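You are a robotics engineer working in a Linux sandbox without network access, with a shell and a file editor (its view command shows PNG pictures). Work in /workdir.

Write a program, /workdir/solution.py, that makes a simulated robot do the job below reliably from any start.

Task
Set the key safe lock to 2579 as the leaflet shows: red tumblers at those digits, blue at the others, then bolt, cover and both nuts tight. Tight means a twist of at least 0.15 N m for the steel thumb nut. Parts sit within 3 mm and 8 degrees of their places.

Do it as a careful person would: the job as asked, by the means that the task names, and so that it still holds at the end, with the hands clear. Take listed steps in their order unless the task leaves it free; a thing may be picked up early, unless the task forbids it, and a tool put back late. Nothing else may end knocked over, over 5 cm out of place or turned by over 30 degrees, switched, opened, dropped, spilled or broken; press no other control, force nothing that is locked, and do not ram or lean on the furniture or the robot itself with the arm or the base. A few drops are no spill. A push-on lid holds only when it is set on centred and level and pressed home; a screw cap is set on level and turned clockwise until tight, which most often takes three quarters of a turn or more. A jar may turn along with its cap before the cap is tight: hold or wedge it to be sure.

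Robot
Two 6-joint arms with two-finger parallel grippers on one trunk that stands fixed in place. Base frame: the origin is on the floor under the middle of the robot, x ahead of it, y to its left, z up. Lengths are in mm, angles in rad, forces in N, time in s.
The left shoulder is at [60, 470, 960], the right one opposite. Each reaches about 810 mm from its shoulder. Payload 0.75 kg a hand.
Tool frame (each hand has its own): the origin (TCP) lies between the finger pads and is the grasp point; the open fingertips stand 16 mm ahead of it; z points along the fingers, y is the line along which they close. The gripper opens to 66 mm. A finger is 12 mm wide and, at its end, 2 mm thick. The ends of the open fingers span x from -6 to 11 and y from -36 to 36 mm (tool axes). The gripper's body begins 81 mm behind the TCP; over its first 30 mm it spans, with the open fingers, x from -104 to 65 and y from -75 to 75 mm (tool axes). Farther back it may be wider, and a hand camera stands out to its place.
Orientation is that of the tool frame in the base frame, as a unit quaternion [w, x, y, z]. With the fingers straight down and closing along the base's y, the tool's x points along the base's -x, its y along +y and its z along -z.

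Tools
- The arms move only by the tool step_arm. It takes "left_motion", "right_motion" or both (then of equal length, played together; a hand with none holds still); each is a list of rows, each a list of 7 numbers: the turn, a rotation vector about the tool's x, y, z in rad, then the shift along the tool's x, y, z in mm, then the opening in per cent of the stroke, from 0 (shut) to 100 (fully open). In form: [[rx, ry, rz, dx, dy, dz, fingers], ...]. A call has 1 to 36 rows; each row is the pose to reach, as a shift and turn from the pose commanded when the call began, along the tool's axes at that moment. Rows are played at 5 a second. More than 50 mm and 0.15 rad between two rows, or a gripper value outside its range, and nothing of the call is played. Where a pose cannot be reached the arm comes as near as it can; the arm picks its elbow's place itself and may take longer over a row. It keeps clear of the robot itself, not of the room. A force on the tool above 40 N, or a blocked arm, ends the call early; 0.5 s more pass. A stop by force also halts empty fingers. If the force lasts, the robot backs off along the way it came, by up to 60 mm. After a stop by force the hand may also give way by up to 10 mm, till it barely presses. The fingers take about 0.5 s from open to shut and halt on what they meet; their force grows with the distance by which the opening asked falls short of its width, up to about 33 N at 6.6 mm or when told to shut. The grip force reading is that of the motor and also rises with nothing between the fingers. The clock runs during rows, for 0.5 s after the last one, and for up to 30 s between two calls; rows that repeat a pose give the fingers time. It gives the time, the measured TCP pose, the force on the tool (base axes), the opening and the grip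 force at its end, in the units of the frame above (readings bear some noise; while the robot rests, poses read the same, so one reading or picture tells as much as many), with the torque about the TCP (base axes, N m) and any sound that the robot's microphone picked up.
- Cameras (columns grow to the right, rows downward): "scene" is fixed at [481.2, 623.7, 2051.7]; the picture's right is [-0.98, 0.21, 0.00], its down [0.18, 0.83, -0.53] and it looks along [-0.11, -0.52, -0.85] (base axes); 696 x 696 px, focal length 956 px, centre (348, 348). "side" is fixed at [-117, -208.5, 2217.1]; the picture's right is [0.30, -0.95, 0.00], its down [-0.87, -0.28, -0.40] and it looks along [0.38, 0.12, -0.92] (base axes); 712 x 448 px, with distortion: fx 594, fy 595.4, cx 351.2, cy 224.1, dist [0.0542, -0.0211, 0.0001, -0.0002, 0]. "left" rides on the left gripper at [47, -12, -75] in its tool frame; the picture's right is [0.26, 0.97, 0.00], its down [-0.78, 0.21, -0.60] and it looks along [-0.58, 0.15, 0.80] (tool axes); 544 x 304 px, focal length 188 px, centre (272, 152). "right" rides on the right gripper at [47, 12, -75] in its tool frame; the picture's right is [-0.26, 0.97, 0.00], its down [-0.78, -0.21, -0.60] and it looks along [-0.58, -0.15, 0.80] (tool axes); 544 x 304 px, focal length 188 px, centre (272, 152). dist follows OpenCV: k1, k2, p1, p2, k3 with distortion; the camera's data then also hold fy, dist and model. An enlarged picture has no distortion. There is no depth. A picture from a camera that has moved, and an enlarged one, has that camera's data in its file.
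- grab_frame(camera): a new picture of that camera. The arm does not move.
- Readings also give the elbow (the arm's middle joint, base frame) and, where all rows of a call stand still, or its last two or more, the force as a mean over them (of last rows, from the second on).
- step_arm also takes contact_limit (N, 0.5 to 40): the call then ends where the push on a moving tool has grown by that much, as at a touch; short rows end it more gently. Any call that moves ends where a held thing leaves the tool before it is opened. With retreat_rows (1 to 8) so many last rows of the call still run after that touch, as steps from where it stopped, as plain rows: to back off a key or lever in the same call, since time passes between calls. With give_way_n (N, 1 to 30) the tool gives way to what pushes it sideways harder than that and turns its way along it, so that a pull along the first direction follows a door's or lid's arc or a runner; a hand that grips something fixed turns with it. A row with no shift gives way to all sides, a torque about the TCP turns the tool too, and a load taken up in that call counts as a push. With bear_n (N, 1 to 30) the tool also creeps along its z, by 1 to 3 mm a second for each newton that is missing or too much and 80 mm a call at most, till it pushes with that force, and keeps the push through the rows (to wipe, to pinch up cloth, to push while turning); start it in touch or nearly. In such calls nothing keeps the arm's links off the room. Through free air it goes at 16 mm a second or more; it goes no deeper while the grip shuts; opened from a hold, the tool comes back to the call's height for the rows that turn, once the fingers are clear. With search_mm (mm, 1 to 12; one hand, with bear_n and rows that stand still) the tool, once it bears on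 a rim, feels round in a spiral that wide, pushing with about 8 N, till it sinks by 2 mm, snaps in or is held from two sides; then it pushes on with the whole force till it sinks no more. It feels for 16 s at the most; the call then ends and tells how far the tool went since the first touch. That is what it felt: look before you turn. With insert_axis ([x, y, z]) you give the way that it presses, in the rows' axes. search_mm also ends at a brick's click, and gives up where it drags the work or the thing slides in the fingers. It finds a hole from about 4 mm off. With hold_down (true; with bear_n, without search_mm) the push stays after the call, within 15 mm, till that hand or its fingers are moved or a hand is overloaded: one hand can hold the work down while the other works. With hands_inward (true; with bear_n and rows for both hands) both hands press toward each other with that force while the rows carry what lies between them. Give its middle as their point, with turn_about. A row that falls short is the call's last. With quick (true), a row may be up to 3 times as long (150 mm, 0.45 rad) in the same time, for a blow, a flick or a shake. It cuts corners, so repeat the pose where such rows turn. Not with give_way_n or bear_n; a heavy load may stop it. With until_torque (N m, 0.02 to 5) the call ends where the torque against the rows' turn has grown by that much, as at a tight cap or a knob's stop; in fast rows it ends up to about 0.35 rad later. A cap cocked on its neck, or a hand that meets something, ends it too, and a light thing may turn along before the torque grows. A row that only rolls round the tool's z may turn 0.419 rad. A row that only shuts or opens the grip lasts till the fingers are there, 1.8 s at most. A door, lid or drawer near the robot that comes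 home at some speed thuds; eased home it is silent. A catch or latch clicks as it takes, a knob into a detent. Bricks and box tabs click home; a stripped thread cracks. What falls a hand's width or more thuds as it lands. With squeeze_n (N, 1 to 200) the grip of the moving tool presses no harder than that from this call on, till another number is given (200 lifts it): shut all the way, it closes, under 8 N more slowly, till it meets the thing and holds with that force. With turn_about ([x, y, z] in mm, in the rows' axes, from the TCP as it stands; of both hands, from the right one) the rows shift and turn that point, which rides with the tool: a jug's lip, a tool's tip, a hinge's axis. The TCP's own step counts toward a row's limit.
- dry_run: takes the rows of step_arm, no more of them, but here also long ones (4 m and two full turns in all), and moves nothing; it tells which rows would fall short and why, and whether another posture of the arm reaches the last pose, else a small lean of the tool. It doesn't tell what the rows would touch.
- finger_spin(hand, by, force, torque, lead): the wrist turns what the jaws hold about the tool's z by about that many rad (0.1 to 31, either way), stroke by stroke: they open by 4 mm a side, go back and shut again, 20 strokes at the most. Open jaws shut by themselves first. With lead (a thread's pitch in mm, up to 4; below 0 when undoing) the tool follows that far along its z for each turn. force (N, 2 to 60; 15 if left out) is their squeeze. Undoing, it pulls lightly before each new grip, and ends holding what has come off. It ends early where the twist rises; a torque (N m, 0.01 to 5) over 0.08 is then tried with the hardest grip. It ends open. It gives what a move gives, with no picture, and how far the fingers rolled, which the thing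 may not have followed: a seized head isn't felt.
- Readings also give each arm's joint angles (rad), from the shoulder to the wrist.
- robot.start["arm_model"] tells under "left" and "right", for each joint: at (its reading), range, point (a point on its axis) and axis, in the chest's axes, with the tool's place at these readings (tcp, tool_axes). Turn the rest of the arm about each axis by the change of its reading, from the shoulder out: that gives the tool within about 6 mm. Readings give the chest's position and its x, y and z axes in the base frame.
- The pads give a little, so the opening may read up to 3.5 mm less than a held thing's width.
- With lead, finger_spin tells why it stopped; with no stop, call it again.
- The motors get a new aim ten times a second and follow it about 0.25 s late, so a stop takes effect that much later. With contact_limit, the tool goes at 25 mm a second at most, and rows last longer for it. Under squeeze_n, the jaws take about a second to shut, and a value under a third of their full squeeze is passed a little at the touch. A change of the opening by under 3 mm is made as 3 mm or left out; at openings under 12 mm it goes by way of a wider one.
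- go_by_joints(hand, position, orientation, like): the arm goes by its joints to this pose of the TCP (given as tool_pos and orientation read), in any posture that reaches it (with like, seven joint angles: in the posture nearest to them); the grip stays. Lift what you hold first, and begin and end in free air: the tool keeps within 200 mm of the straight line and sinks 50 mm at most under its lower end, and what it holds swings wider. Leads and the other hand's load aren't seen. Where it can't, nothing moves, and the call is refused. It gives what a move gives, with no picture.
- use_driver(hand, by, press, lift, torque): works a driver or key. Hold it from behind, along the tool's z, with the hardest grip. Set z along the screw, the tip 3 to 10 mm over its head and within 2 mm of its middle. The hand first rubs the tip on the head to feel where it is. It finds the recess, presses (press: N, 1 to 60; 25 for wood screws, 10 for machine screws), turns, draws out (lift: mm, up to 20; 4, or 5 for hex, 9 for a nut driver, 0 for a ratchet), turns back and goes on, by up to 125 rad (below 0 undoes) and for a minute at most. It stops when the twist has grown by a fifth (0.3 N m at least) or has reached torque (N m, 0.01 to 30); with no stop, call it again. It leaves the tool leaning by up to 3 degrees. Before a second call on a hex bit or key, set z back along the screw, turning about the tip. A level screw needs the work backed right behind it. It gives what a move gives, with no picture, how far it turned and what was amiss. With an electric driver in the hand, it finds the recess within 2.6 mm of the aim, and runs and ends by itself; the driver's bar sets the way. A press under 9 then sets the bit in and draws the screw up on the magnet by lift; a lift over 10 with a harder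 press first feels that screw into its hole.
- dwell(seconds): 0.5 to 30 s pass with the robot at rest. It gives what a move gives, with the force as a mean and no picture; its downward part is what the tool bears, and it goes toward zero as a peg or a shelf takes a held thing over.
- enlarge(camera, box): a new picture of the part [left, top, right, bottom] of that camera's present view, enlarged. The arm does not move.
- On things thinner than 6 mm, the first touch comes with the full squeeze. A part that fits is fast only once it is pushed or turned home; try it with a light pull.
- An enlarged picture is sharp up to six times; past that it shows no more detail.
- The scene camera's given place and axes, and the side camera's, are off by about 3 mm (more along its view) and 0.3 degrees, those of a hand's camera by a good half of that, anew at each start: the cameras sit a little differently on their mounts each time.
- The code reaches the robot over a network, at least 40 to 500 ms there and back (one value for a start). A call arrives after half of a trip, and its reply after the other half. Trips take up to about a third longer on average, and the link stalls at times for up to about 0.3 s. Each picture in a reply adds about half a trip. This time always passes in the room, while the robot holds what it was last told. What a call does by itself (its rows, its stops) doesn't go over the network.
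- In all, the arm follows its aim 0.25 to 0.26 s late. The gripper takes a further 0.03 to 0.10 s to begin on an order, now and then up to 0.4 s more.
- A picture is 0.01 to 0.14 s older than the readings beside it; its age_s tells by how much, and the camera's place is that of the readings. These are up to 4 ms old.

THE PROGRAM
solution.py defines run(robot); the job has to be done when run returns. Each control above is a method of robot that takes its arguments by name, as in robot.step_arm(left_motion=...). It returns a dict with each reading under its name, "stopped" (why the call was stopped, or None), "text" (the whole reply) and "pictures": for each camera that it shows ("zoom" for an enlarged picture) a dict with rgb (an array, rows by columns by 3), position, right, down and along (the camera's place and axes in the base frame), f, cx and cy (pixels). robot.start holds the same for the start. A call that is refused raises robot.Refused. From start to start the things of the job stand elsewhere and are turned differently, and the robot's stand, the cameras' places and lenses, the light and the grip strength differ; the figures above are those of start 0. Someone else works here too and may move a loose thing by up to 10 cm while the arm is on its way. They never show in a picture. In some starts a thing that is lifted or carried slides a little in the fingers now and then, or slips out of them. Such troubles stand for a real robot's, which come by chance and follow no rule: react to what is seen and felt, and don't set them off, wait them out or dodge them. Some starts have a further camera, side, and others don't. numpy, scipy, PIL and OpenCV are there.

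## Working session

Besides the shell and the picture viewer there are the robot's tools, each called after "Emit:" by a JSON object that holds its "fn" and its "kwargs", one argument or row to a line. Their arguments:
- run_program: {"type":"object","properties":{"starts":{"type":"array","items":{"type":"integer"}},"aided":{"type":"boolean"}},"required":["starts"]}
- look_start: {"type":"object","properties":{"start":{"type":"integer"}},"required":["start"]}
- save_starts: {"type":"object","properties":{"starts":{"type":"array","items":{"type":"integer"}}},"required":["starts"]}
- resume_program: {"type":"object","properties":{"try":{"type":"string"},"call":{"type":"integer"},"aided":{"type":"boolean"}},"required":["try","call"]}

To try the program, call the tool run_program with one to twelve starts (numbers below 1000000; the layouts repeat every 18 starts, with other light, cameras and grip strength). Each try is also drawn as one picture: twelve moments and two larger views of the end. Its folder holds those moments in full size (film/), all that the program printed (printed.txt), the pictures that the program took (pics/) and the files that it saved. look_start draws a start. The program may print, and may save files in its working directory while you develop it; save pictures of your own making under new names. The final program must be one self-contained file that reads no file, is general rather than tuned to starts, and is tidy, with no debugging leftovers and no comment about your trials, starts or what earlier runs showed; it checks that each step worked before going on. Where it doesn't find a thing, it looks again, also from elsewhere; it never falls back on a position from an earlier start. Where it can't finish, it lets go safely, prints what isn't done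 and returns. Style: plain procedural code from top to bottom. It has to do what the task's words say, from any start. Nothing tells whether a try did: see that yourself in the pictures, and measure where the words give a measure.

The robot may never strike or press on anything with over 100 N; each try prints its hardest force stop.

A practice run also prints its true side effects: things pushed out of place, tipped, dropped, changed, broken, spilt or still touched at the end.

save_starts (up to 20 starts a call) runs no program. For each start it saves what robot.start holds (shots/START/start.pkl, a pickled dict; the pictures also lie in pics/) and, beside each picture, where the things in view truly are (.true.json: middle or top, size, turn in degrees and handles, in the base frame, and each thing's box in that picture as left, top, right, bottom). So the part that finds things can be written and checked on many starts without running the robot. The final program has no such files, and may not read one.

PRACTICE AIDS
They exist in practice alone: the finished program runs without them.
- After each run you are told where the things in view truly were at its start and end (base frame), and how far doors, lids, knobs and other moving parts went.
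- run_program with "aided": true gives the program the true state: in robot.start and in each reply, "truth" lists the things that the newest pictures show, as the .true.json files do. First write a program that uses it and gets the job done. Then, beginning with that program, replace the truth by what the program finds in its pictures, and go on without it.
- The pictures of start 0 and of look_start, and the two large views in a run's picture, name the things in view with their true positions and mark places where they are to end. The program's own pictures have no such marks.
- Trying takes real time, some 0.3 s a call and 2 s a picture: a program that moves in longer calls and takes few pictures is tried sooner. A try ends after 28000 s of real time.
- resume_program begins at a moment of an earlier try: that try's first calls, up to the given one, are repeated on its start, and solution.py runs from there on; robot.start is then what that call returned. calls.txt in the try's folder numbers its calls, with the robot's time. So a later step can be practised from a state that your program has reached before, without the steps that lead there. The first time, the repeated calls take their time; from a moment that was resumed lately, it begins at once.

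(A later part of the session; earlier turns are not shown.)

View /workdir/v/a.png

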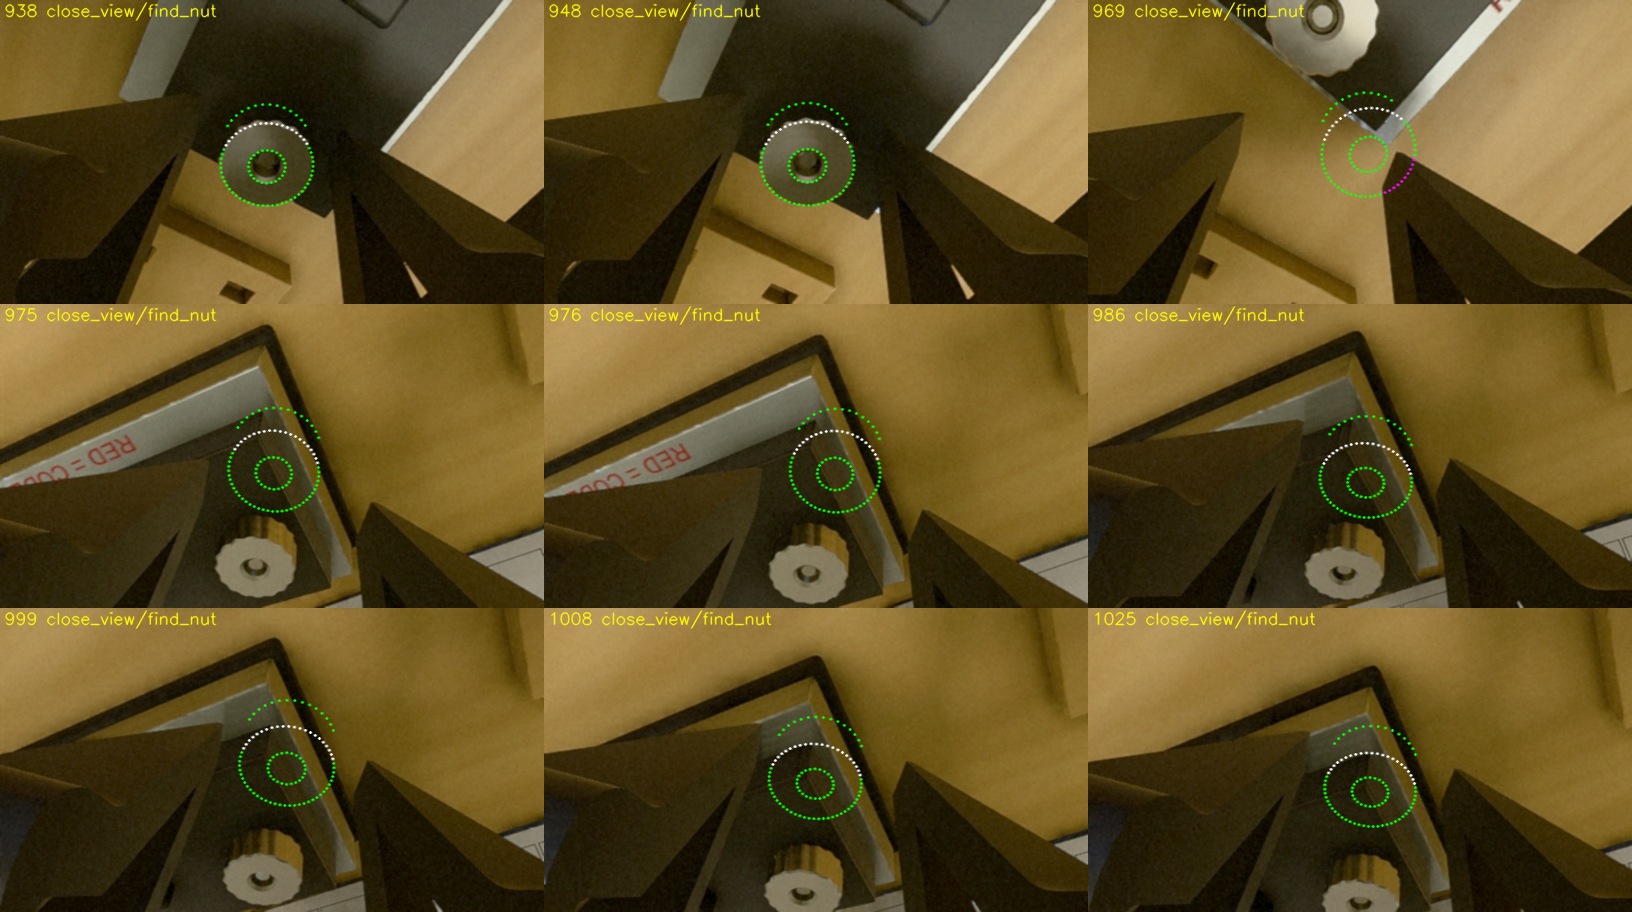

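```bash
cd /workdir; ls; wc -l src/*.py; cat mk.sh; cat src/65_screw.py
```

```text
dev.py
ed.py
exp
lib0.py
mk.sh
old
pics
runs
shots
show.py
solution.py
src
start0
t1.py
t10.py
t11.py
t12.py
t13.py
t14.py
t15.py
t16.py
t17.py
t18.py
t19.py
t2.py
t20.py
t21.py
t22.py
t23.py
t24.py
t25.py
t26.py
t27.py
t28.py
t29.py
t3.py
t30.py
t31.py
t32.py
t33.py
t4.py
t40.py
t41.py
t42.py
t43.py
t44.py
t45.py
t46.py
t5.py
t6.py
t7.py
t8.py
t9.py
tools_log.py
tools_montage.py
tools_reach.py
tools_truth.py
tools_view.py
v
  187 src/10_geometry.py
  145 src/20_motion.py
  353 src/30_vision.py
   53 src/35_calibrate.py
   57 src/37_find.py
   99 src/40_travel.py
  185 src/45_survey.py
  116 src/50_plan.py
  251 src/60_handle.py
  111 src/65_screw.py
  178 src/70_job.py
 1735 total
#!/bin/bash
# mk.sh files... ; STATE="runs/x/state_N.pkl ..." embeds checkpoints
cat src/*.py "$@" > solution.py
if [ -n "$STATE" ]; then python - >> solution.py <<P
import base64,re,os
S=[]
for f in "$STATE".split():
    n=int(re.search(r'state_(\d+)',f).group(1))
    t=[float(l.split()[1]) for l in open(os.path.dirname(f)+'/calls.txt') if l.split()[0]==str(n)][0]
    S.append((n,base64.b64encode(open(f,'rb').read()),t))
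print("STATE = %r"%S)
P
fi
python -c "import ast;ast.parse(open('solution.py').read())"; wc -l solution.py


# ---------------------------------------------------------------- screwing a nut down

NUT_OPENING, PITCH = 35.0, 1.0
COVER_TOP = DOOR_TOP + 2 * COVER[2]
TIGHT = 0.15                                    # N m


def rolled(hand, joints, angle):
    """The joints with the tool turned about its own axis; clockwise for a tool that points down."""
    return joints + np.eye(6)[5] * SIDE[hand] * angle


def stroke_room(hand, nut, way):
    """How far the hand can roll this way round the nut, clear of all else and with its fingers about level."""
    points, room = hand_points(NUT_OPENING)
    bodies = obstacles(nut, cell.door, *things_of("cover"))
    for angle in np.arange(0, 2 * np.pi, 0.05):
        joints = rolled(hand, cell.arms[hand].aim, way * (angle + 0.05))
        tool = true_tool(hand, joints)
        if way * SIDE[hand] * joints[5] > 2.8 or abs(tool[2, 1]) > 0.17 or clearance(tool, points, room, bodies) < 3:
            break
    return way * angle


def find_nut(hand, nut):
    """Measure where the nut is between the open fingers. Returns whether it was made out."""
    view = close_view(hand, "nut", nut.frame, 12)
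    hide_behind(view, [])
    found = locate([view], "nut", nut.frame, pose(nut.frame[:3, 3]), [2, 2, 1, 0.003, 0.003, 0.003], 1.0)
    trace("nut", found.share, found.length, found.change[:3], found.frame[2, 3])
    if found.share > 0.6:
        nut.frame = pose(found.frame[:3, 3])
    return found.share > 0.6


def hover(hand):
    """Aim a little above the tool, so that the shoulder's friction holds it at its height."""
    arm = cell.arms[hand]
    glide(hand, raised(hand, arm.aim, trailing(hand) + 0.016 * lever(hand, arm.joints)))


def regrip(hand, nut):
    """Centre the open fingers on the nut, clear of the cover, and shut them. Returns whether they hold it."""
    arm = cell.arms[hand]
    for _ in range(8):
        if not find_nut(hand, nut):
            return False
        tool = tool_now(hand)
        lowest = COVER_TOP + 6.5 + 18 * np.hypot(*tool[:2, 2])
        height = max(nut.frame[2, 3] + 2.5, lowest + 2.5)
        tool = within_reach(hand, shifted(tool, [*nut.frame[:2, 3], height] - mapped(tool, GRIP_POINT)), GRIP_POINT)
        trace("regrip", landing_error(hand, arm.joints, tool, GRIP_POINT)[:2], height_of(hand, GRIP_POINT) - height, np.hypot(*tool[:2, 2]))
        if height_of(hand, GRIP_POINT) < max(lowest, height - 5) or not on_target(hand, tool, GRIP_POINT, 1.5):
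            lift(hand)
            settle(hand, tool, GRIP_POINT, 20, 0.7)
        elif height_of(hand, GRIP_POINT) < height + 2:
            set_fingers(hand, 0)
            return abs(arm.opening - 21.3) < 2
        if on_target(hand, tool, GRIP_POINT, 2.5):
            lower(hand, GRIP_POINT, height + 1, 12)
            hover(hand)
    return False


def twist_in_steps(hand):
    """Roll on clockwise by small steps. Returns the twist that the wrist then reads, its friction included."""
    arm, twists = cell.arms[hand], []
    for _ in range(7):
        play(hand, [rolled(hand, arm.aim, 0.025)] * 2)
        twists.append(arm.twist)
    trace("twists", np.array(twists)); tell()
    return np.median(twists[2:])


def screw_down(hand, nut):
    """Turn the nut down its stud, stroke by stroke, until the fingers slip on it. Returns whether it is tight."""
    arm, turned, friction, before = cell.arms[hand], 0.0, [], 0.0
    for _ in range(100):
        if turned > 10 or arm.grip and not regrip(hand, nut):
            break
        start, nearly_down = arm.joints[5], turned > 5 or underside("nut", nut.frame)[2] < COVER_TOP + 3.5
        goal = rolled(hand, raised(hand, arm.aim, trailing(hand)), stroke_room(hand, nut, 1))
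        free = glide(hand, goal, angle=0.06 if nearly_down else 0.14, until_torque=TIGHT)
        turns = abs(arm.joints[5] - start) / (2 * np.pi)
        turned, nut.frame = turned + turns, shifted(nut.frame, -Z * PITCH * turns)
        trace("stroke", turns, turned, free, arm.twist, trailing(hand), height_of(hand, TIP)); tell()
        twist = twist_in_steps(hand) if nearly_down and (not free or arm.twist > TIGHT) or turned > 7.5 else 0.0
        hover(hand)
        set_fingers(hand, NUT_OPENING)
        glide(hand, rolled(hand, arm.aim, stroke_room(hand, nut, -1)), angle=0.3)
        friction.append(abs(arm.twist))
        trace("friction", arm.twist)
        if min(before, twist) - np.median(friction) > TIGHT * (1.45 if turned < 7.5 else 1.05):
            return True
        before = twist
    return False


def reach_for_nut(nut, seat):
    """Bring an open hand over a nut that is on its stud. Returns the hand, if it finds the nut there."""
    nut.frame = pose(nut.frame[:3, 3])
    move = cheapest_route(nut, seat, [])
    if not move:
        return None
    hand = move.grasp.hand
    if not travel(hand, raised(hand, joints_for(hand, move.end @ move.grasp.tool), 35)):
        return None
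    set_fingers(hand, NUT_OPENING)
    return hand if find_nut(hand, nut) else None
```

```bash
cd /workdir; cat src/70_job.py; cat src/60_handle.py
```

```text
# ---------------------------------------------------------------- the job

CODE = "2579"


def seat_for(name, kind, place, depth, push):
    """A part's place on the door. It lies depth below the way in, and push of that is gone by pushing."""
    return SimpleNamespace(name=name, kind=kind, frame=pose(place), depth=depth, push=push, part=None, tries=0)


def seats_in_order():
    return ([seat_for("red tumbler at " + digit, "red", SLOTS[digit], 14, 14) for digit in CODE]
            + [seat_for("blue tumbler at " + digit, "blue", SLOTS[digit], 14, 14) for digit in SLOTS
               if digit not in CODE]
            + [seat_for("bolt", "bolt", POCKET, 14, 14),
               seat_for("cover", "cover", np.mean(STUDS, axis=0) + COVER[2] * Z, STUD_HEIGHT, STUD_HEIGHT - 2)]
            + [seat_for(name, "nut", stud + (2 * COVER[2] + NUT[2]) * Z, STUD_HEIGHT - 2 * COVER[2], 7)
               for name, stud in zip(("left nut", "right nut"), STUDS)])


def set_up(robot):
    cell.robot, cell.cameras, cell.things = robot, robot.start["pictures"], []
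    cell.wood = {camera: (175, 130, 68) for camera in ("scene", *SIDE)}
    cell.arms = {hand: SimpleNamespace(errors=np.zeros(21), bias=np.zeros(6), finger_ends=None, grip=STROKE,
                                       held=None, parked=True, shaken=False) for hand in SIDE}
    note_readings(robot.start)
    for hand, arm in cell.arms.items():
        arm.aim = arm.joints.copy()
        arm.parking = joints_as_read(hand, pose([250, -470 * SIDE[hand], 1100], FINGERS_DOWN))


def get_bearings():
    """Find the door, calibrate the arms on it (or on the block, where it is too far) and find the parts."""
    for arm in cell.arms.values():
        arm.errors, arm.sightings, arm.ready, arm.parked = np.zeros(21), [], False, True
    if not find_door():
        return False
    for hand in SIDE:
        park(hand)
    for hand in ("right", "left"):
        learn_arm(hand, cell.door)
    if not cell.arms["right"].ready:
        return False
    if not cell.arms["left"].ready:
        survey(WORK_AREA[0], (100, 330))
        for block in things_of("block"):
            learn_arm("left", block)
    survey(*WORK_AREA)
    cell.front = np.clip(min(mapped(inverse(cell.origin), found.frame[:3, 3])[0] for found in cell.things), -95, -60)
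    trace("survey", {kind: len(things_of(kind)) for kind in COUNTS})
    return True


def at_seat(part, seat):
    return np.linalg.norm((part.frame - cell.door.frame @ seat.frame)[:2, 3]) < 12


def choose_part(seat):
    """The part to work on next: one that is at the seat or lies in the way on the door, else the easiest."""
    def trouble(part):
        return (not at_seat(part, seat), part.failures, underside(part.kind, part.frame)[2] < BENCH + 10,
                part.frame[2, 2] < 0.9, np.linalg.norm((part.frame - cell.door.frame @ seat.frame)[:3, 3]))

    return min((part for part in things_of(seat.kind) if not part.seated), key=trouble, default=None)


def sits_home(views, seat, part, door):
    """Whether the views show the part down in its seat."""
    for view in views:
        hide_behind(view, obstacles(part), 0.3)
    expected = nearest_alike(part.kind, door @ seat.frame, part.frame)
    found = locate(views, part.kind, expected, expected, [0.4, 0.4, len(views), 0.015, 0.015, 0.015], 0.8)
    trace("home", seat.name, found.share, found.length, found.change * [1, 1, 1, 1e3, 1e3, 1e3], filled(views, part.kind, found.frame[None]))
    return (found.share > 0.5 and abs(found.change[2]) < 3.5 and np.linalg.norm(found.change[:2]) < 2
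            and filled(views, part.kind, found.frame[None])[0] > 0.2 * (part.kind in PEGS))


def check_seat(hand, seat, part):
    """Look whether the part that was let go sits home: from above it first, then from other sides."""
    part.frame, part.seated = nearest_alike(part.kind, cell.door.frame @ seat.frame, part.frame), True
    set_fingers(hand, 50)
    door = door_as_seen(hand, seat.frame[:3, 3])
    if door is not None and sits_home([close_view(hand, part.kind, part.frame, 10)], seat, part, door):
        return True
    search_for_door()
    views = list(tour(hand, mapped(part.frame, CORNERS * (BOXES[part.kind][0][1] + 12)), 170, 3))
    part.seated = sits_home(views, seat, part, cell.door.frame)
    return part.seated


def check_before_cover(seats, cover, cover_seat):
    """From where the cover will be held, measure the door and see that all parts under it are still in.
    Returns whether they are."""
    move = plan_move(cover, cover_seat)
    hand = move.grasp.hand if move and move.final else nearer_hand(cell.door.frame[:3, 3])
    views = list(tour(hand, mapped(cell.door.frame, CORNERS * [45, 95, 14]), 190, 2))
    for seat in [seat for seat in seats if seat.part]:
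        if not sits_home(views, seat, seat.part, cell.door.frame) and not check_seat(hand, seat, seat.part):
            search_for(seat.part)
            seat.part = None
            return False
    if move and move.final:
        travel(hand, raised(hand, joints_for(hand, shifted(move.end, STUD_HEIGHT * Z) @ move.grasp.tool), 12))
        door_as_seen(hand, np.mean(STUDS, axis=0), 100)
    return True


def confirm(hand, seat, part):
    if check_seat(hand, seat, part):
        seat.part = part
    else:
        search_for(part)


def tighten(hand, seat, nut):
    """Screw down the nut that is on the seat's stud. The door may creep meanwhile; the nut shows how far."""
    tight = screw_down(hand, nut)
    set_fingers(hand, NUT_OPENING)
    lift(hand)
    note_door(shifted(cell.door.frame, (nut.frame - cell.door.frame @ seat.frame)[:3, 3]))
    if tight:
        confirm(hand, seat, nut)


def move_part(part, seat):
    """Take the part and put it in its seat, or down where it can be taken better."""
    move = pick(part, seat)
    if not move:
        search_for(part)
        return
    hand, arm = move.grasp.hand, cell.arms[move.grasp.hand]
    if not move.final:
        set_on_bench(hand, move.end)
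    elif not insert(hand, seat, move.end):
        set_on_bench(hand)
        search_for(part)
        search_for_door()
    elif seat.kind == "nut":
        part.frame, arm.held = pose((tool_now(hand) @ arm.hold)[:3, 3]), None
        tighten(hand, seat, part)
    else:
        let_go(hand)
        confirm(hand, seat, part)


def work_on(seat, seats):
    """Make one move toward filling the seat: look for its part, bring it nearer, put it in or tighten it."""
    part = choose_part(seat)
    if not part:
        survey(*WORK_AREA, 4, 230)
    elif seat.kind == "nut" and at_seat(part, seat):
        hand = reach_for_nut(part, seat)
        if hand:
            tighten(hand, seat, part)
        else:
            search_for(part)
            search_for_door()
    elif seat.kind != "cover" or check_before_cover(seats, part, seat):
        move_part(part, seat)


def run(robot):
    if not resume(robot):
        set_up(robot)
        cell.seats = seats_in_order()
        cell.ok = get_bearings() or get_bearings()
    seats = cell.seats
    if cell.ok:
        while (seat := next((seat for seat in seats if not seat.part), None)) and seat.tries < 12:
            checkpoint(seat.name)
            seat.tries += 1
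            work_on(seat, seats)
    for hand in SIDE:
        park(hand)
    undone = [seat.name for seat in seats if not seat.part]
    print("Not done: " + ", ".join(undone) if undone else "The lock is set to " + CODE + " and both nuts are tight.")


# ---------------------------------------------------------------- looking closely

NOTCH = {"red": 4.5, "blue": -4.5}              # height of the notch on a tumbler that is the right way up


def nearest_alike(kind, frame, wanted):
    return max(alike_poses(kind, frame), key=lambda variant: (variant[:3, :3] * wanted[:3, :3]).sum())


def underside(kind, frame):
    """The point under a part's middle, level with its lowest corner."""
    return frame[:3, 3] - Z * (np.abs(frame[2, :3]) @ BOXES[kind][0][1])


def close_view(hand, kind, frame, margin):
    return take(hand, mapped(frame, CORNERS * (BOXES[kind][0][1] + margin)))


def notch_sign(view, kind, frame):
    """How much more clearly a tumbler shows its notch where it should than where it would if upside down."""
    eye = mapped(inverse(frame), view.frame[:3, 3])
    if abs(unit(eye)[1]) < 0.2:
        return 0.0
    clearness = []
    for height in (NOTCH[kind], -NOTCH[kind]):
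        points = np.array([[[x, 4 * np.sign(eye[1]), height + z] for x in np.arange(-4, 5)]
                           for z in np.arange(-3.5, 3.6, 0.25)])
        pixels, depth = project(view, mapped(frame, points))
        if in_sight(view, pixels, depth).mean() < 0.8:
            return 0.0
        profile = np.median(np.log(sample(view.rgb, pixels) + 15), axis=1)
        clearness.append(np.linalg.norm(profile[7:-7] - (profile[:-14] + profile[14:]) / 2, axis=1).max())
    return clearness[0] - clearness[1]


def find_in_view(view, part):
    """Find a loose part anew in a close view. Returns whether it is still about where it was."""
    hide_behind(view, obstacles(part))
    doubt, step = [2.5, 2.5, 1, 0.006, 0.006, 0.08], 3.0 if part.kind == "cover" else 1.5
    match = locate([view], part.kind, part.frame, pose(part.frame[:3, 3]), doubt, 1.0, 6)
    if match.share < 0.8:
        places = underside(part.kind, part.frame) + grid(*[np.arange(-9, 9.1, step)] * 2, 0)
        for guess in best_matches([view], part.kind, resting_poses([view], part.kind, places, step), 0.6 * step, 3):
            other = locate([view], part.kind, guess.frame, pose(guess.frame[:3, 3]), doubt, 1.0, 6)
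            match = other if other.share > match.share + 0.05 else match
    if part.kind == "nut":                      # its collar may be at the other end
        other_way = shifted(match.frame @ FLIP, 4.2 * match.frame[:3, 2] * [1, 1, 0])
        other = locate([view], "nut", other_way, pose(other_way[:3, 3]), doubt, 1.0, 6)
        match = other if other.length > match.length + 8 else match
    trace("look", part.kind, match.share, match.length, filled([view], part.kind, match.frame[None]), match.frame[:3, 3] - part.frame[:3, 3], match.frame[2, :3])
    if match.share < (0.5 if part.kind == "nut" else 0.6) or filled([view], part.kind, match.frame[None]) < 0.2:
        return False
    turned_over = part.kind in PEGS and match.frame[:3, 2] @ part.frame[:3, 2] < -0.3
    part.frame = match.frame @ FLIP if turned_over else match.frame
    if part.kind in NOTCH:
        part.notch += notch_sign(view, part.kind, part.frame)
        trace("notch", part.notch)
        if part.notch < (-0.12 if part.frame[2, 2] > 0.9 else 0):
            part.frame, part.notch = part.frame @ FLIP, -part.notch
    return True


def read_notch(part):
    """Look at a lying tumbler from several sides until it is clear which end is its top."""
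    hand = nearer_hand(part.frame[:3, 3])
    for view in tour(hand, mapped(part.frame, CORNERS * (TUMBLER + 12)), 170, 5):
        if find_in_view(view, part) and part.notch > 0.15:
            return


def holding(hand):
    arm = cell.arms[hand]
    return arm.held is not None and arm.opening > arm.width - 4.5


def measure_hold(hand):
    """Measure how the part sits in the fingers, for it may have slid. Returns whether it was made out."""
    arm = cell.arms[hand]
    tool, part = tool_now(hand), arm.held
    if not holding(hand):
        return False
    view = close_view(hand, part.kind, tool @ arm.hold, 6)
    hide_behind(view, obstacles(part))
    expected, pivot = tool @ arm.hold, tool @ pose(TIP)
    found = fit([view], EDGES[part.kind], expected, pivot, np.repeat([0.5, 0.012], 3), reaches=(0.6, 0.5, 0.4))
    for slide in (1.0, 4.0):
        if found.share < 0.88:
            other = locate([view], part.kind, expected, pivot, [slide, 0.3, slide, 0.015, 0.05 * slide, 0.015],
                           0.3 + 0.3 * slide, 6)
            found = other if other.share > found.share + 0.05 else found
    trace("hold", found.share, found.length, found.change * [1, 1, 1, 1e3, 1e3, 1e3], arm.opening)
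    if found.share > 0.55:
        arm.hold = inverse(tool) @ found.frame
    return found.share > 0.55


def door_as_seen(hand, place, reach=50):
    """The door's pose as the hand's camera sees it round a place on it, from where the arm stands now."""
    arm, place = cell.arms[hand], mapped(cell.door.frame, place * [1, 1, 0])
    view = take(hand, place + CORNERS * [reach, reach, 0])
    load = [thing(arm.held.kind, tool_now(hand) @ arm.hold)] if arm.held else []
    hide_behind(view, obstacles(arm.held, cell.door) + bodies_of([cell.door])[2:] + bodies_of(load), 1.5)
    found = locate([view], "door", cell.door.frame, pose(place), [1.5, 1.5, 1.5, 0.008, 0.008, 0.008], 1.0)
    trace("door", found.share, found.length, found.change * [1, 1, 1, 1e3, 1e3, 1e3])
    if found.share < 0.6 or found.length < 60:
        return None
    note_door(found.frame)
    return found.frame


# ---------------------------------------------------------------- taking a part

def lift(hand, height=45):
    cell.arms[hand].shaken = False
    return glide(hand, raised(hand, cell.arms[hand].aim, height), 6)


def let_go(hand):
    arm = cell.arms[hand]
    ease(hand)
    arm.held.frame, arm.held = tool_now(hand) @ arm.hold, None
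    set_fingers(hand, arm.width + FINGER_PLAY - 2)
    lift(hand)


def grasp_part(part, move):
    """Go down round the part, shut the fingers and lift it. Returns whether the fingers hold something."""
    hand, grasp = move.grasp.hand, move.grasp
    arm, tool = cell.arms[hand], nearest_alike(part.kind, part.frame, move.start) @ grasp.tool
    set_fingers(hand, grasp.width + FINGER_PLAY)
    settle(hand, tool, TIP, 20, 0.9)
    if on_target(hand, tool, TIP, 2) and lower(hand, TIP, mapped(tool, TIP)[2], 10) < 3:
        set_fingers(hand, 0)
        offset = change_between(tool, tool_now(hand))
        trace("shut", offset * [1, 1, 1, 1e3, 1e3, 1e3], arm.opening)
        arm.held, arm.width, arm.hold = part, grasp.width, inverse(nudged(grasp.tool, offset * [1, 0, 1, 0, 1, 0]))
        if abs(arm.opening + 1 - grasp.width) > 2.5:
            let_go(hand)
            return False
    lift(hand)
    return arm.held is part


def pick(part, seat):
    """Look at the part and take it. Returns the move that it is taken for, if the fingers shut on it."""
    if part.kind in NOTCH and part.frame[2, 2] < 0.9 and part.notch < 0.15:
        read_notch(part)
    for _ in range(4):
        move = plan_move(part, seat)
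        if not move:
            return None
        hand = move.grasp.hand
        trace("plan", part.kind, hand, move.grasp.width, move.cost, move.final, part.frame[:3, 3] - cell.door.frame[:3, 3], move.end[:3, 3] - cell.door.frame[:3, 3])
        if not travel(hand, raised(hand, joints_for(hand, move.start @ move.grasp.tool), 40)):
            return None
        set_fingers(hand, 50)
        if not find_in_view(close_view(hand, part.kind, part.frame, 12), part) and not part.failures:
            return None
        change = change_between(move.start, nearest_alike(part.kind, part.frame, move.start))
        if np.linalg.norm(change[:3]) < 5 and np.linalg.norm(change[3:]) < 0.2:
            return move if grasp_part(part, move) else None
    return None


# ---------------------------------------------------------------- setting a part down

def posture_for(hand, frame):
    """The cost of bringing the held part to a pose, and the best of its alike poses for that."""
    arm = cell.arms[hand]
    grasp = SimpleNamespace(hand=hand, tool=inverse(arm.hold), width=arm.width, short=0)
    return best_posture(arm.held.kind, frame, grasp, obstacles(arm.held))


def carry(hand, frame, height):
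    """Bring the held part to a height above a pose. Returns whether it arrived in the fingers."""
    arm = cell.arms[hand]
    goal = raised(hand, joints_for(hand, frame @ inverse(arm.hold)), height)
    return any(holding(hand) and travel(hand, goal) for _ in range(3)) and holding(hand)


def set_on_bench(hand, wanted=None):
    """Put the held part down in the wanted pose or, failing that, on any free spot of the bench."""
    arm = cell.arms[hand]
    part = arm.held
    cost, end = (np.inf, None) if wanted is None else posture_for(hand, wanted)
    if np.isinf(cost):
        cost, end = min((posture_for(hand, frame) for frame in [part.frame, *staging_poses(part)]),
                        key=lambda option: option[0])
    if carry(hand, end, 25):
        measure_hold(hand)
        tool = end @ inverse(arm.hold)
        settle(hand, tool, mapped(inverse(tool), underside(part.kind, end)), 15, 1.5)
    if holding(hand):
        lower(hand, mapped(arm.hold @ inverse(end), underside(part.kind, end)), underside(part.kind, end)[2] - 3, 7)
    let_go(hand)
    part.frame = shifted(part.frame, Z * (underside(part.kind, end) - underside(part.kind, part.frame)))


def work_in(hand, foot, height):
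    """Press the held part down lightly, shaking it where it sticks. Returns how much of the way is left."""
    arm = cell.arms[hand]
    for strength in (0.5, 0.7, 0.9):
        if lower(hand, foot, height, 9) < 2.5:
            break
        play(hand, [arm.aim + DITHER * strength * size for size in FADING])
    return height_of(hand, foot) - height


def line_up(hand, entry, depth):
    """Hold the part just above a pose on the door, steering by the hand's camera; the cover hides the door,
    so it goes by the door's last pose. Returns the part's lowest point in the tool frame and its goal height."""
    arm = cell.arms[hand]
    kind = arm.held.kind
    for look in range(6):
        if not measure_hold(hand):
            return None
        door = cell.door.frame if kind == "cover" else door_as_seen(hand, entry[:3, 3])
        if door is None:
            return None
        tool, rim = door @ entry @ inverse(arm.hold), underside(kind, door @ entry)
        foot = mapped(inverse(tool), rim)
        tool = within_reach(hand, tool, foot)
        if clearance(shifted(tool, -depth * Z), *hand_points(arm.width + 5), obstacles(arm.held)) < -1:
            return None
        trace("error", landing_error(hand, arm.joints, tool, foot) * [1, 1, 1e3, 1e3, 1e3])
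        if arm.shaken and on_target(hand, tool, foot, 0.7 + 0.1 * look):
            return foot, rim[2]
        settle(hand, tool, foot, 10, 0.6)
    return None


def insert(hand, seat, planned):
    """Bring the held part down into or onto its seat; where it sticks at the way in, try a little aside.
    Returns whether it went in. It stays in the fingers."""
    end = nearest_alike(seat.kind, cell.door.frame @ seat.frame, planned)
    if not carry(hand, shifted(end, seat.depth * Z), 20):
        return False
    entry = shifted(inverse(cell.door.frame) @ end, seat.depth * Z)
    for aside in ((0, 0), (0, 0), (1, 1), (-1, -1), (1, -1), (-1, 1)):
        lined_up = line_up(hand, shifted(entry, [*aside, 0]), seat.depth)
        if not lined_up:
            break
        foot, rim = lined_up
        left = work_in(hand, foot, rim - seat.push)
        trace("entered", seat.push - left)
        if left < min(7, seat.push / 2):
            return holding(hand)
        lift(hand, 50 + seat.push - left)
    return False
```

```bash
cd /workdir; cat src/10_geometry.py src/20_motion.py
```

```text
"""Set the key safe lock to 2579: red tumblers, blue tumblers, bolt, cover, two nuts.

Lengths are in mm and angles in rad. A pose is a 4 x 4 matrix. A body is a pose and half sizes.
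"""
from functools import lru_cache
from itertools import product
from types import SimpleNamespace

import cv2
import numpy as np
from scipy.optimize import least_squares
from scipy.sparse import csr_matrix
from scipy.sparse.csgraph import dijkstra
from scipy.spatial.transform import Rotation

X, Y, Z = np.eye(3)
CORNERS = np.array(list(product((-1.0, 1.0), repeat=3)))

BENCH = 905.0                                   # height of the bench top
DOOR_TOP = BENCH + 28
STROKE = 66.0                                   # widest opening of the fingers
TIP = np.array([4.1, 0.0, 15.5])                # middle of the fingers' ends, tool frame
SIDE = {"left": -1, "right": 1}
JOINT_LOW = np.array([-2.0, -1.75, 0.45, -1.9, 0.25, -3.0])
JOINT_HIGH = np.array([2.0, 1.18, 2.7, 1.9, 2.15, 3.0])
UPPER_ARM, BEND, FOREARM, HAND = np.hypot(300, 60), np.arctan2(60, 300), 300.0, 200.0

cell = SimpleNamespace()                        # the robot and all that is known of the bench


# ---------------------------------------------------------------- poses

def turn(vector):
    return cv2.Rodrigues(np.array(vector, float))[0]


def turn_vector(rotation):
    return Rotation.from_matrix(rotation).as_rotvec()


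def pose(position=(0, 0, 0), rotation=np.eye(3)):
    result = np.eye(4)
    result[:3, :3], result[:3, 3] = rotation, position
    return result


def inverse(frame):
    return np.linalg.inv(frame)


def mapped(frame, points):
    return np.asarray(points, float) @ frame[:3, :3].T + frame[:3, 3]


def shifted(frame, shift):
    return pose(shift) @ frame


def nudged(frame, change):
    """The pose after a shift and a turn along its own axes."""
    return frame @ pose(change[:3], turn(change[3:]))


def change_between(first, second):
    relative = inverse(first) @ second
    return np.r_[relative[:3, 3], turn_vector(relative[:3, :3])]


def unit(vectors):
    return vectors / (np.linalg.norm(vectors, axis=-1, keepdims=True) + 1e-12)


def distance_to_body(body, points):
    """Distance of points from a box, negative inside."""
    frame, half = body
    beyond = np.abs((points - frame[:3, 3]) @ frame[:3, :3]) - half
    return np.linalg.norm(np.maximum(beyond, 0), axis=-1) + np.minimum(beyond.max(-1), 0)


# ---------------------------------------------------------------- the arms' geometry

def shoulder(hand):
    return np.array([60.0, -470.0 * SIDE[hand], 960.0])


def tool_as_read(hand, joints):
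    side = SIDE[hand]
    waist = turn(Z * side * joints[0])
    forearm = waist @ turn(Y * (joints[1] + joints[2]))
    tool = forearm @ turn(Z * side * joints[3]) @ turn(Y * joints[4]) @ turn(Z * side * joints[5])
    elbow = shoulder(hand) + waist @ turn(Y * joints[1]) @ [60.0, 0.0, 300.0]
    return pose(elbow + FOREARM * forearm[:, 2] + HAND * tool[:, 2], tool)


def joints_as_read(hand, tool):
    """Joint angles for a tool pose; beyond reach, the elbow's angle is below its range."""
    wrist = tool[:3, 3] - HAND * tool[:3, 2] - shoulder(hand)
    cosine = min(1.0, (wrist @ wrist - UPPER_ARM ** 2 - FOREARM ** 2) / (2 * UPPER_ARM * FOREARM))
    elbow, waist = np.arccos(cosine), np.arctan2(wrist[1], wrist[0])
    lean = (np.arctan2(np.hypot(*wrist[:2]), wrist[2])
            - np.arctan2(FOREARM * np.sin(elbow), UPPER_ARM + FOREARM * cosine))
    rest = (turn(Z * waist) @ turn(Y * (lean + elbow))).T @ tool[:3, :3]
    side = SIDE[hand]
    return np.array([side * waist, lean - BEND, elbow + BEND, side * np.arctan2(rest[1, 2], rest[0, 2]),
                     np.arccos(np.clip(rest[2, 2], -1, 1)), side * np.arctan2(rest[2, 1], -rest[2, 0])])


def joint_errors(joints, errors):
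    """True minus read angles: an offset for each joint, and sag that grows with gravity's lever."""
    upper, fore = np.sin(joints[1] + BEND), np.sin(joints[1] + joints[2])
    tilt = np.sin(joints[1] + joints[2] + joints[4])
    levers = [0, upper + 0.7 * fore, fore + 0.2 * tilt, np.sin(joints[3]), tilt, 0]
    return errors[:6] + errors[6:12] * levers


def true_tool(hand, joints, errors=None):
    errors = cell.arms[hand].errors if errors is None else errors
    return shifted(tool_as_read(hand, joints + joint_errors(joints, errors)), errors[12:15])


def joints_for(hand, tool):
    """The readings at which the tool truly has this pose."""
    errors = cell.arms[hand].errors
    angles = joints_as_read(hand, shifted(tool, -errors[12:15]))
    return angles - joint_errors(angles - joint_errors(angles, errors), errors)


def slack(joints):
    """How far the joints are from the nearest end of their ranges."""
    return min((joints - JOINT_LOW).min(), (JOINT_HIGH - joints).min())


def within_reach(hand, tool, point):
    """The tool pose, leaned a little about one of its points where the arm would be stretched too far."""
    pivot = mapped(tool, point)
    lean = pose(pivot, turn(0.005 * unit(np.cross(pivot - shoulder(hand), Z)))) @ pose(-pivot)
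    for _ in range(10):
        if joints_for(hand, tool)[2] < JOINT_LOW[2] - 0.04:
            tool = lean @ tool
    return tool


def nominal_mount(hand):
    side = SIDE[hand]
    right, along = unit(np.array([-0.256 * side, 0.9667, 0])), unit(np.array([-0.577, -0.153 * side, 0.8023]))
    down = unit(np.cross(along, right))
    return pose([47.2, 12.24 * side, -75.0], np.column_stack([np.cross(down, along), down, along]))


def camera_mount(hand, errors=None):
    errors = cell.arms[hand].errors if errors is None else errors
    return shifted(nudged(nominal_mount(hand), np.r_[0, 0, 0, errors[18:21]]), errors[15:18])


def finger_section(height):
    """Ranges of x and of y (from the pad outward) that a finger takes up so far above its end."""
    front = 9.05 + 0.21 * height + 0.35 * np.clip(height - 52, 0, 16)
    return (max(-0.85 - 0.35 * height, -28), front), (0.1 * height, min(1.65 + 0.4 * height, 24))


@lru_cache(maxsize=64)
def hand_points(opening):
    """Points on the hand in the tool frame, and the room that each of them needs."""
    points = []
    for height in (0, 3, 6, 10, 14, 18, 23, 28, 34, 42, 52, 66, 80):
        (back, front), pad = finger_section(height)
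        for x, y, sign in product(np.linspace(back, front, 4), pad, (-1, 1)):
            points.append([x, sign * (opening / 2 + y), TIP[2] - height, 0.06 * height])
    points += [[x, y, z, 8] for x, z in ((-18, -80), (18, -80), (-33, -100), (33, -100))
               for y in (-75, -38, 0, 38, 75)]
    points += [[x, y, z, 8] for x, z in ((56, -73), (65, -86)) for y in (-22, 0, 22)]
    points += [[x, y, z, 8] for x, z in ((-100, -92), (-113, -115), (-72, -137), (-62, -110)) for y in (-24, 24)]
    points += [[x, y, z, 15] for x, y, z in product((-35, 35), (-35, 35), (-150, -200))]
    points = np.array(points)
    return points[:, :3], points[:, 3]


def clearance(tool, points, room, bodies, cap=25.0):
    """The least gap between points that ride on the tool and the bodies, beyond the room they need."""
    where = mapped(tool, points)
    low, high = where.min(0) - cap - 15, where.max(0) + cap + 15
    gap = cap
    for frame, half in bodies:
        extent = np.abs(frame[:3, :3]) @ half
        if np.all(frame[:3, 3] + extent > low) and np.all(frame[:3, 3] - extent < high):
            gap = min(gap, (distance_to_body((frame, half), where) - room).min())
    return gap


# ---------------------------------------------------------------- moving

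DITHER = np.array([9, 0, 16, 14, 16, 14]) * 1e-3
FADING = (1, -1, 0.8, -0.65, 0.5, -0.35, 0.2, -0.1, 0)
SHOULDER = np.eye(6)[1]


def note_readings(reply):
    for hand, arm in cell.arms.items():
        w, x, y, z = reply[hand + "_orientation"]
        tool = pose(reply[hand + "_tool_pos"], Rotation.from_quat([x, y, z, w]).as_matrix())
        arm.joints = joints_as_read(hand, tool)
        arm.opening = reply[hand + "_opening"]
        arm.twist = -np.dot(reply[hand + "_wrist_torque"], tool[:3, 2])


def tool_now(hand):
    return true_tool(hand, cell.arms[hand].joints)


def lever(hand, joints):
    """Millimetres by which the tool sinks for a radian at the shoulder."""
    return max(200.0, np.linalg.norm((tool_as_read(hand, joints)[:3, 3] - shoulder(hand))[:2]))


def raised(hand, joints, height):
    return joints - SHOULDER * height / lever(hand, joints)


def play(hand, path, **options):
    """Aim the joints at each row of the path in turn. Returns whether all rows were played."""
    arm = cell.arms[hand]
    for first in range(0, len(path), 20):
        part = path[first:first + 20]
        start = tool_as_read(hand, arm.aim)
        changes = [change_between(start, tool_as_read(hand, joints)) for joints in part]
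        rows = [[float(v) for v in (*change[3:], *change[:3], 100 * arm.grip / STROKE)] for change in changes]
        reply = cell.robot.step_arm(**{hand + "_motion": rows}, **options)
        note_readings(reply)
        if reply["stopped"] or any("out of reach" in key for key in reply):
            arm.aim, arm.bias = arm.joints.copy(), np.zeros(6)
            return False
        arm.aim = part[-1].copy()
    return True


def in_steps(hand, waypoints, step=30.0, angle=0.12):
    """Rows through the waypoints, straight in the joints, none longer than step and angle."""
    path = []
    for first, second in zip(waypoints, waypoints[1:]):
        probes = [tool_as_read(hand, first + (second - first) * share) for share in np.linspace(0, 1, 7)]
        changes = np.array([change_between(a, b) for a, b in zip(probes, probes[1:])])
        count = 6.3 * max(np.linalg.norm(changes[:, :3], axis=1).max() / step,
                          np.linalg.norm(changes[:, 3:], axis=1).max() / angle)
        path += [first + (second - first) * share for share in np.linspace(0, 1, int(count) + 2)[1:]]
    return path


def glide(hand, joints, step=30.0, angle=0.12, **options):
    return play(hand, in_steps(hand, [cell.arms[hand].aim, joints], step, angle), **options)


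def set_fingers(hand, opening):
    arm = cell.arms[hand]
    arm.grip = opening
    return play(hand, [arm.aim] * 2)


def height_of(hand, point):
    """The present height of a point that rides on the tool."""
    return mapped(tool_now(hand), point)[2]


def landing_error(hand, joints, tool, point):
    """How a point of the tool would miss its goal if the shoulder alone took it there: x, y and three turns."""
    wanted = mapped(tool, point)
    for _ in range(2):
        joints = raised(hand, joints, wanted[2] - mapped(true_tool(hand, joints), point)[2])
    landed = true_tool(hand, joints)
    return np.r_[(mapped(landed, point) - wanted)[:2], turn_vector(landed[:3, :3] @ tool[:3, :3].T)]


def on_target(hand, tool, point, tolerance):
    error = landing_error(hand, cell.arms[hand].joints, tool, point)
    return np.linalg.norm(error[:2]) < tolerance and np.linalg.norm(error[2:]) < 0.012 + 0.02 * tolerance


def settle(hand, tool, point, lift, tolerance):
    """Come to rest lift above a tool pose, such that sinking by the shoulder will hit it.

    Friction stops the joints short of their aims. A fading shake frees them, and what is still
    missing is added to the aims. The last millimetre is left to the wrist, which is finer.
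    """
    arm, weights = cell.arms[hand], np.array([10, 10, 100, 100, 100])
    for attempt in range(10 if slack(joints_for(hand, tool)) > -0.1 else 0):
        error = landing_error(hand, arm.joints, tool, point)
        too_high = height_of(hand, point) - mapped(tool, point)[2] - lift
        if arm.shaken and on_target(hand, tool, point, tolerance) and abs(too_high) < 5:
            return True
        slopes = np.column_stack([landing_error(hand, arm.joints + 1e-3 * step, tool, point) - error
                                  for step in np.eye(6)[3:]]) * 1e3
        wrist = np.linalg.lstsq(slopes * weights[:, None], -error * weights, rcond=None)[0]
        fine = arm.shaken and abs(too_high) < 5 and np.linalg.norm((error + slopes @ wrist)[2:]) < 0.01
        goal = np.r_[arm.joints[:3], arm.joints[3:] + wrist] if fine else raised(hand, joints_for(hand, tool), lift)
        moving = np.arange(6) >= 3 * fine
        aim = np.where(moving, goal + arm.bias, arm.aim)
        way = [arm.aim, raised(hand, aim, 30), aim] if too_high <= -5 else [arm.aim, aim]
        if not play(hand, in_steps(hand, way, 10) + [aim + DITHER * moving * size for size in FADING]):
            return False
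        arm.bias = np.clip(arm.bias + 0.6 * moving * np.clip(goal - arm.joints, -0.03, 0.03), -0.035, 0.035)
        arm.shaken = True
        trace("settle", attempt, fine, landing_error(hand, arm.joints, tool, point) * [1, 1, 1e3, 1e3, 1e3], round(height_of(hand, point) - mapped(tool, point)[2] - lift, 1), arm.bias * 1e3)
    return False


def trailing(hand):
    """By how much the tool's aim lies deeper than the tool has come."""
    arm = cell.arms[hand]
    return (tool_as_read(hand, arm.joints) - tool_as_read(hand, arm.aim))[2, 3]


def pressing(hand):
    """How hard the tool presses down, in millimetres of lag that both the tool and the shoulder show."""
    arm = cell.arms[hand]
    return min(trailing(hand), (arm.aim - arm.joints - arm.bias)[1] * lever(hand, arm.joints))


def ease(hand, press=0.0):
    """Take back the aim until the tool presses no harder than this."""
    if pressing(hand) > press + 1:
        glide(hand, raised(hand, cell.arms[hand].aim, pressing(hand) - press))


def lower(hand, point, height, press):
    """Sink by the shoulder alone until a point of the tool is at this height, or the aim lies press
    deeper than the tool has come. Returns how much of the way is left."""
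    arm = cell.arms[hand]
    for _ in range(25):
        left, lag = height_of(hand, point) - height, pressing(hand)
        trace("lower", round(left, 1), round(lag, 1), mapped(tool_now(hand), point)[:2], cell.robot.last.get(hand + "_wrist_force"))
        if left < 0.8 or lag > press or not glide(hand, raised(hand, arm.aim, -np.clip(0.6 * left, 1.5, 8)), 3):
            break
    return height_of(hand, point) - height
```

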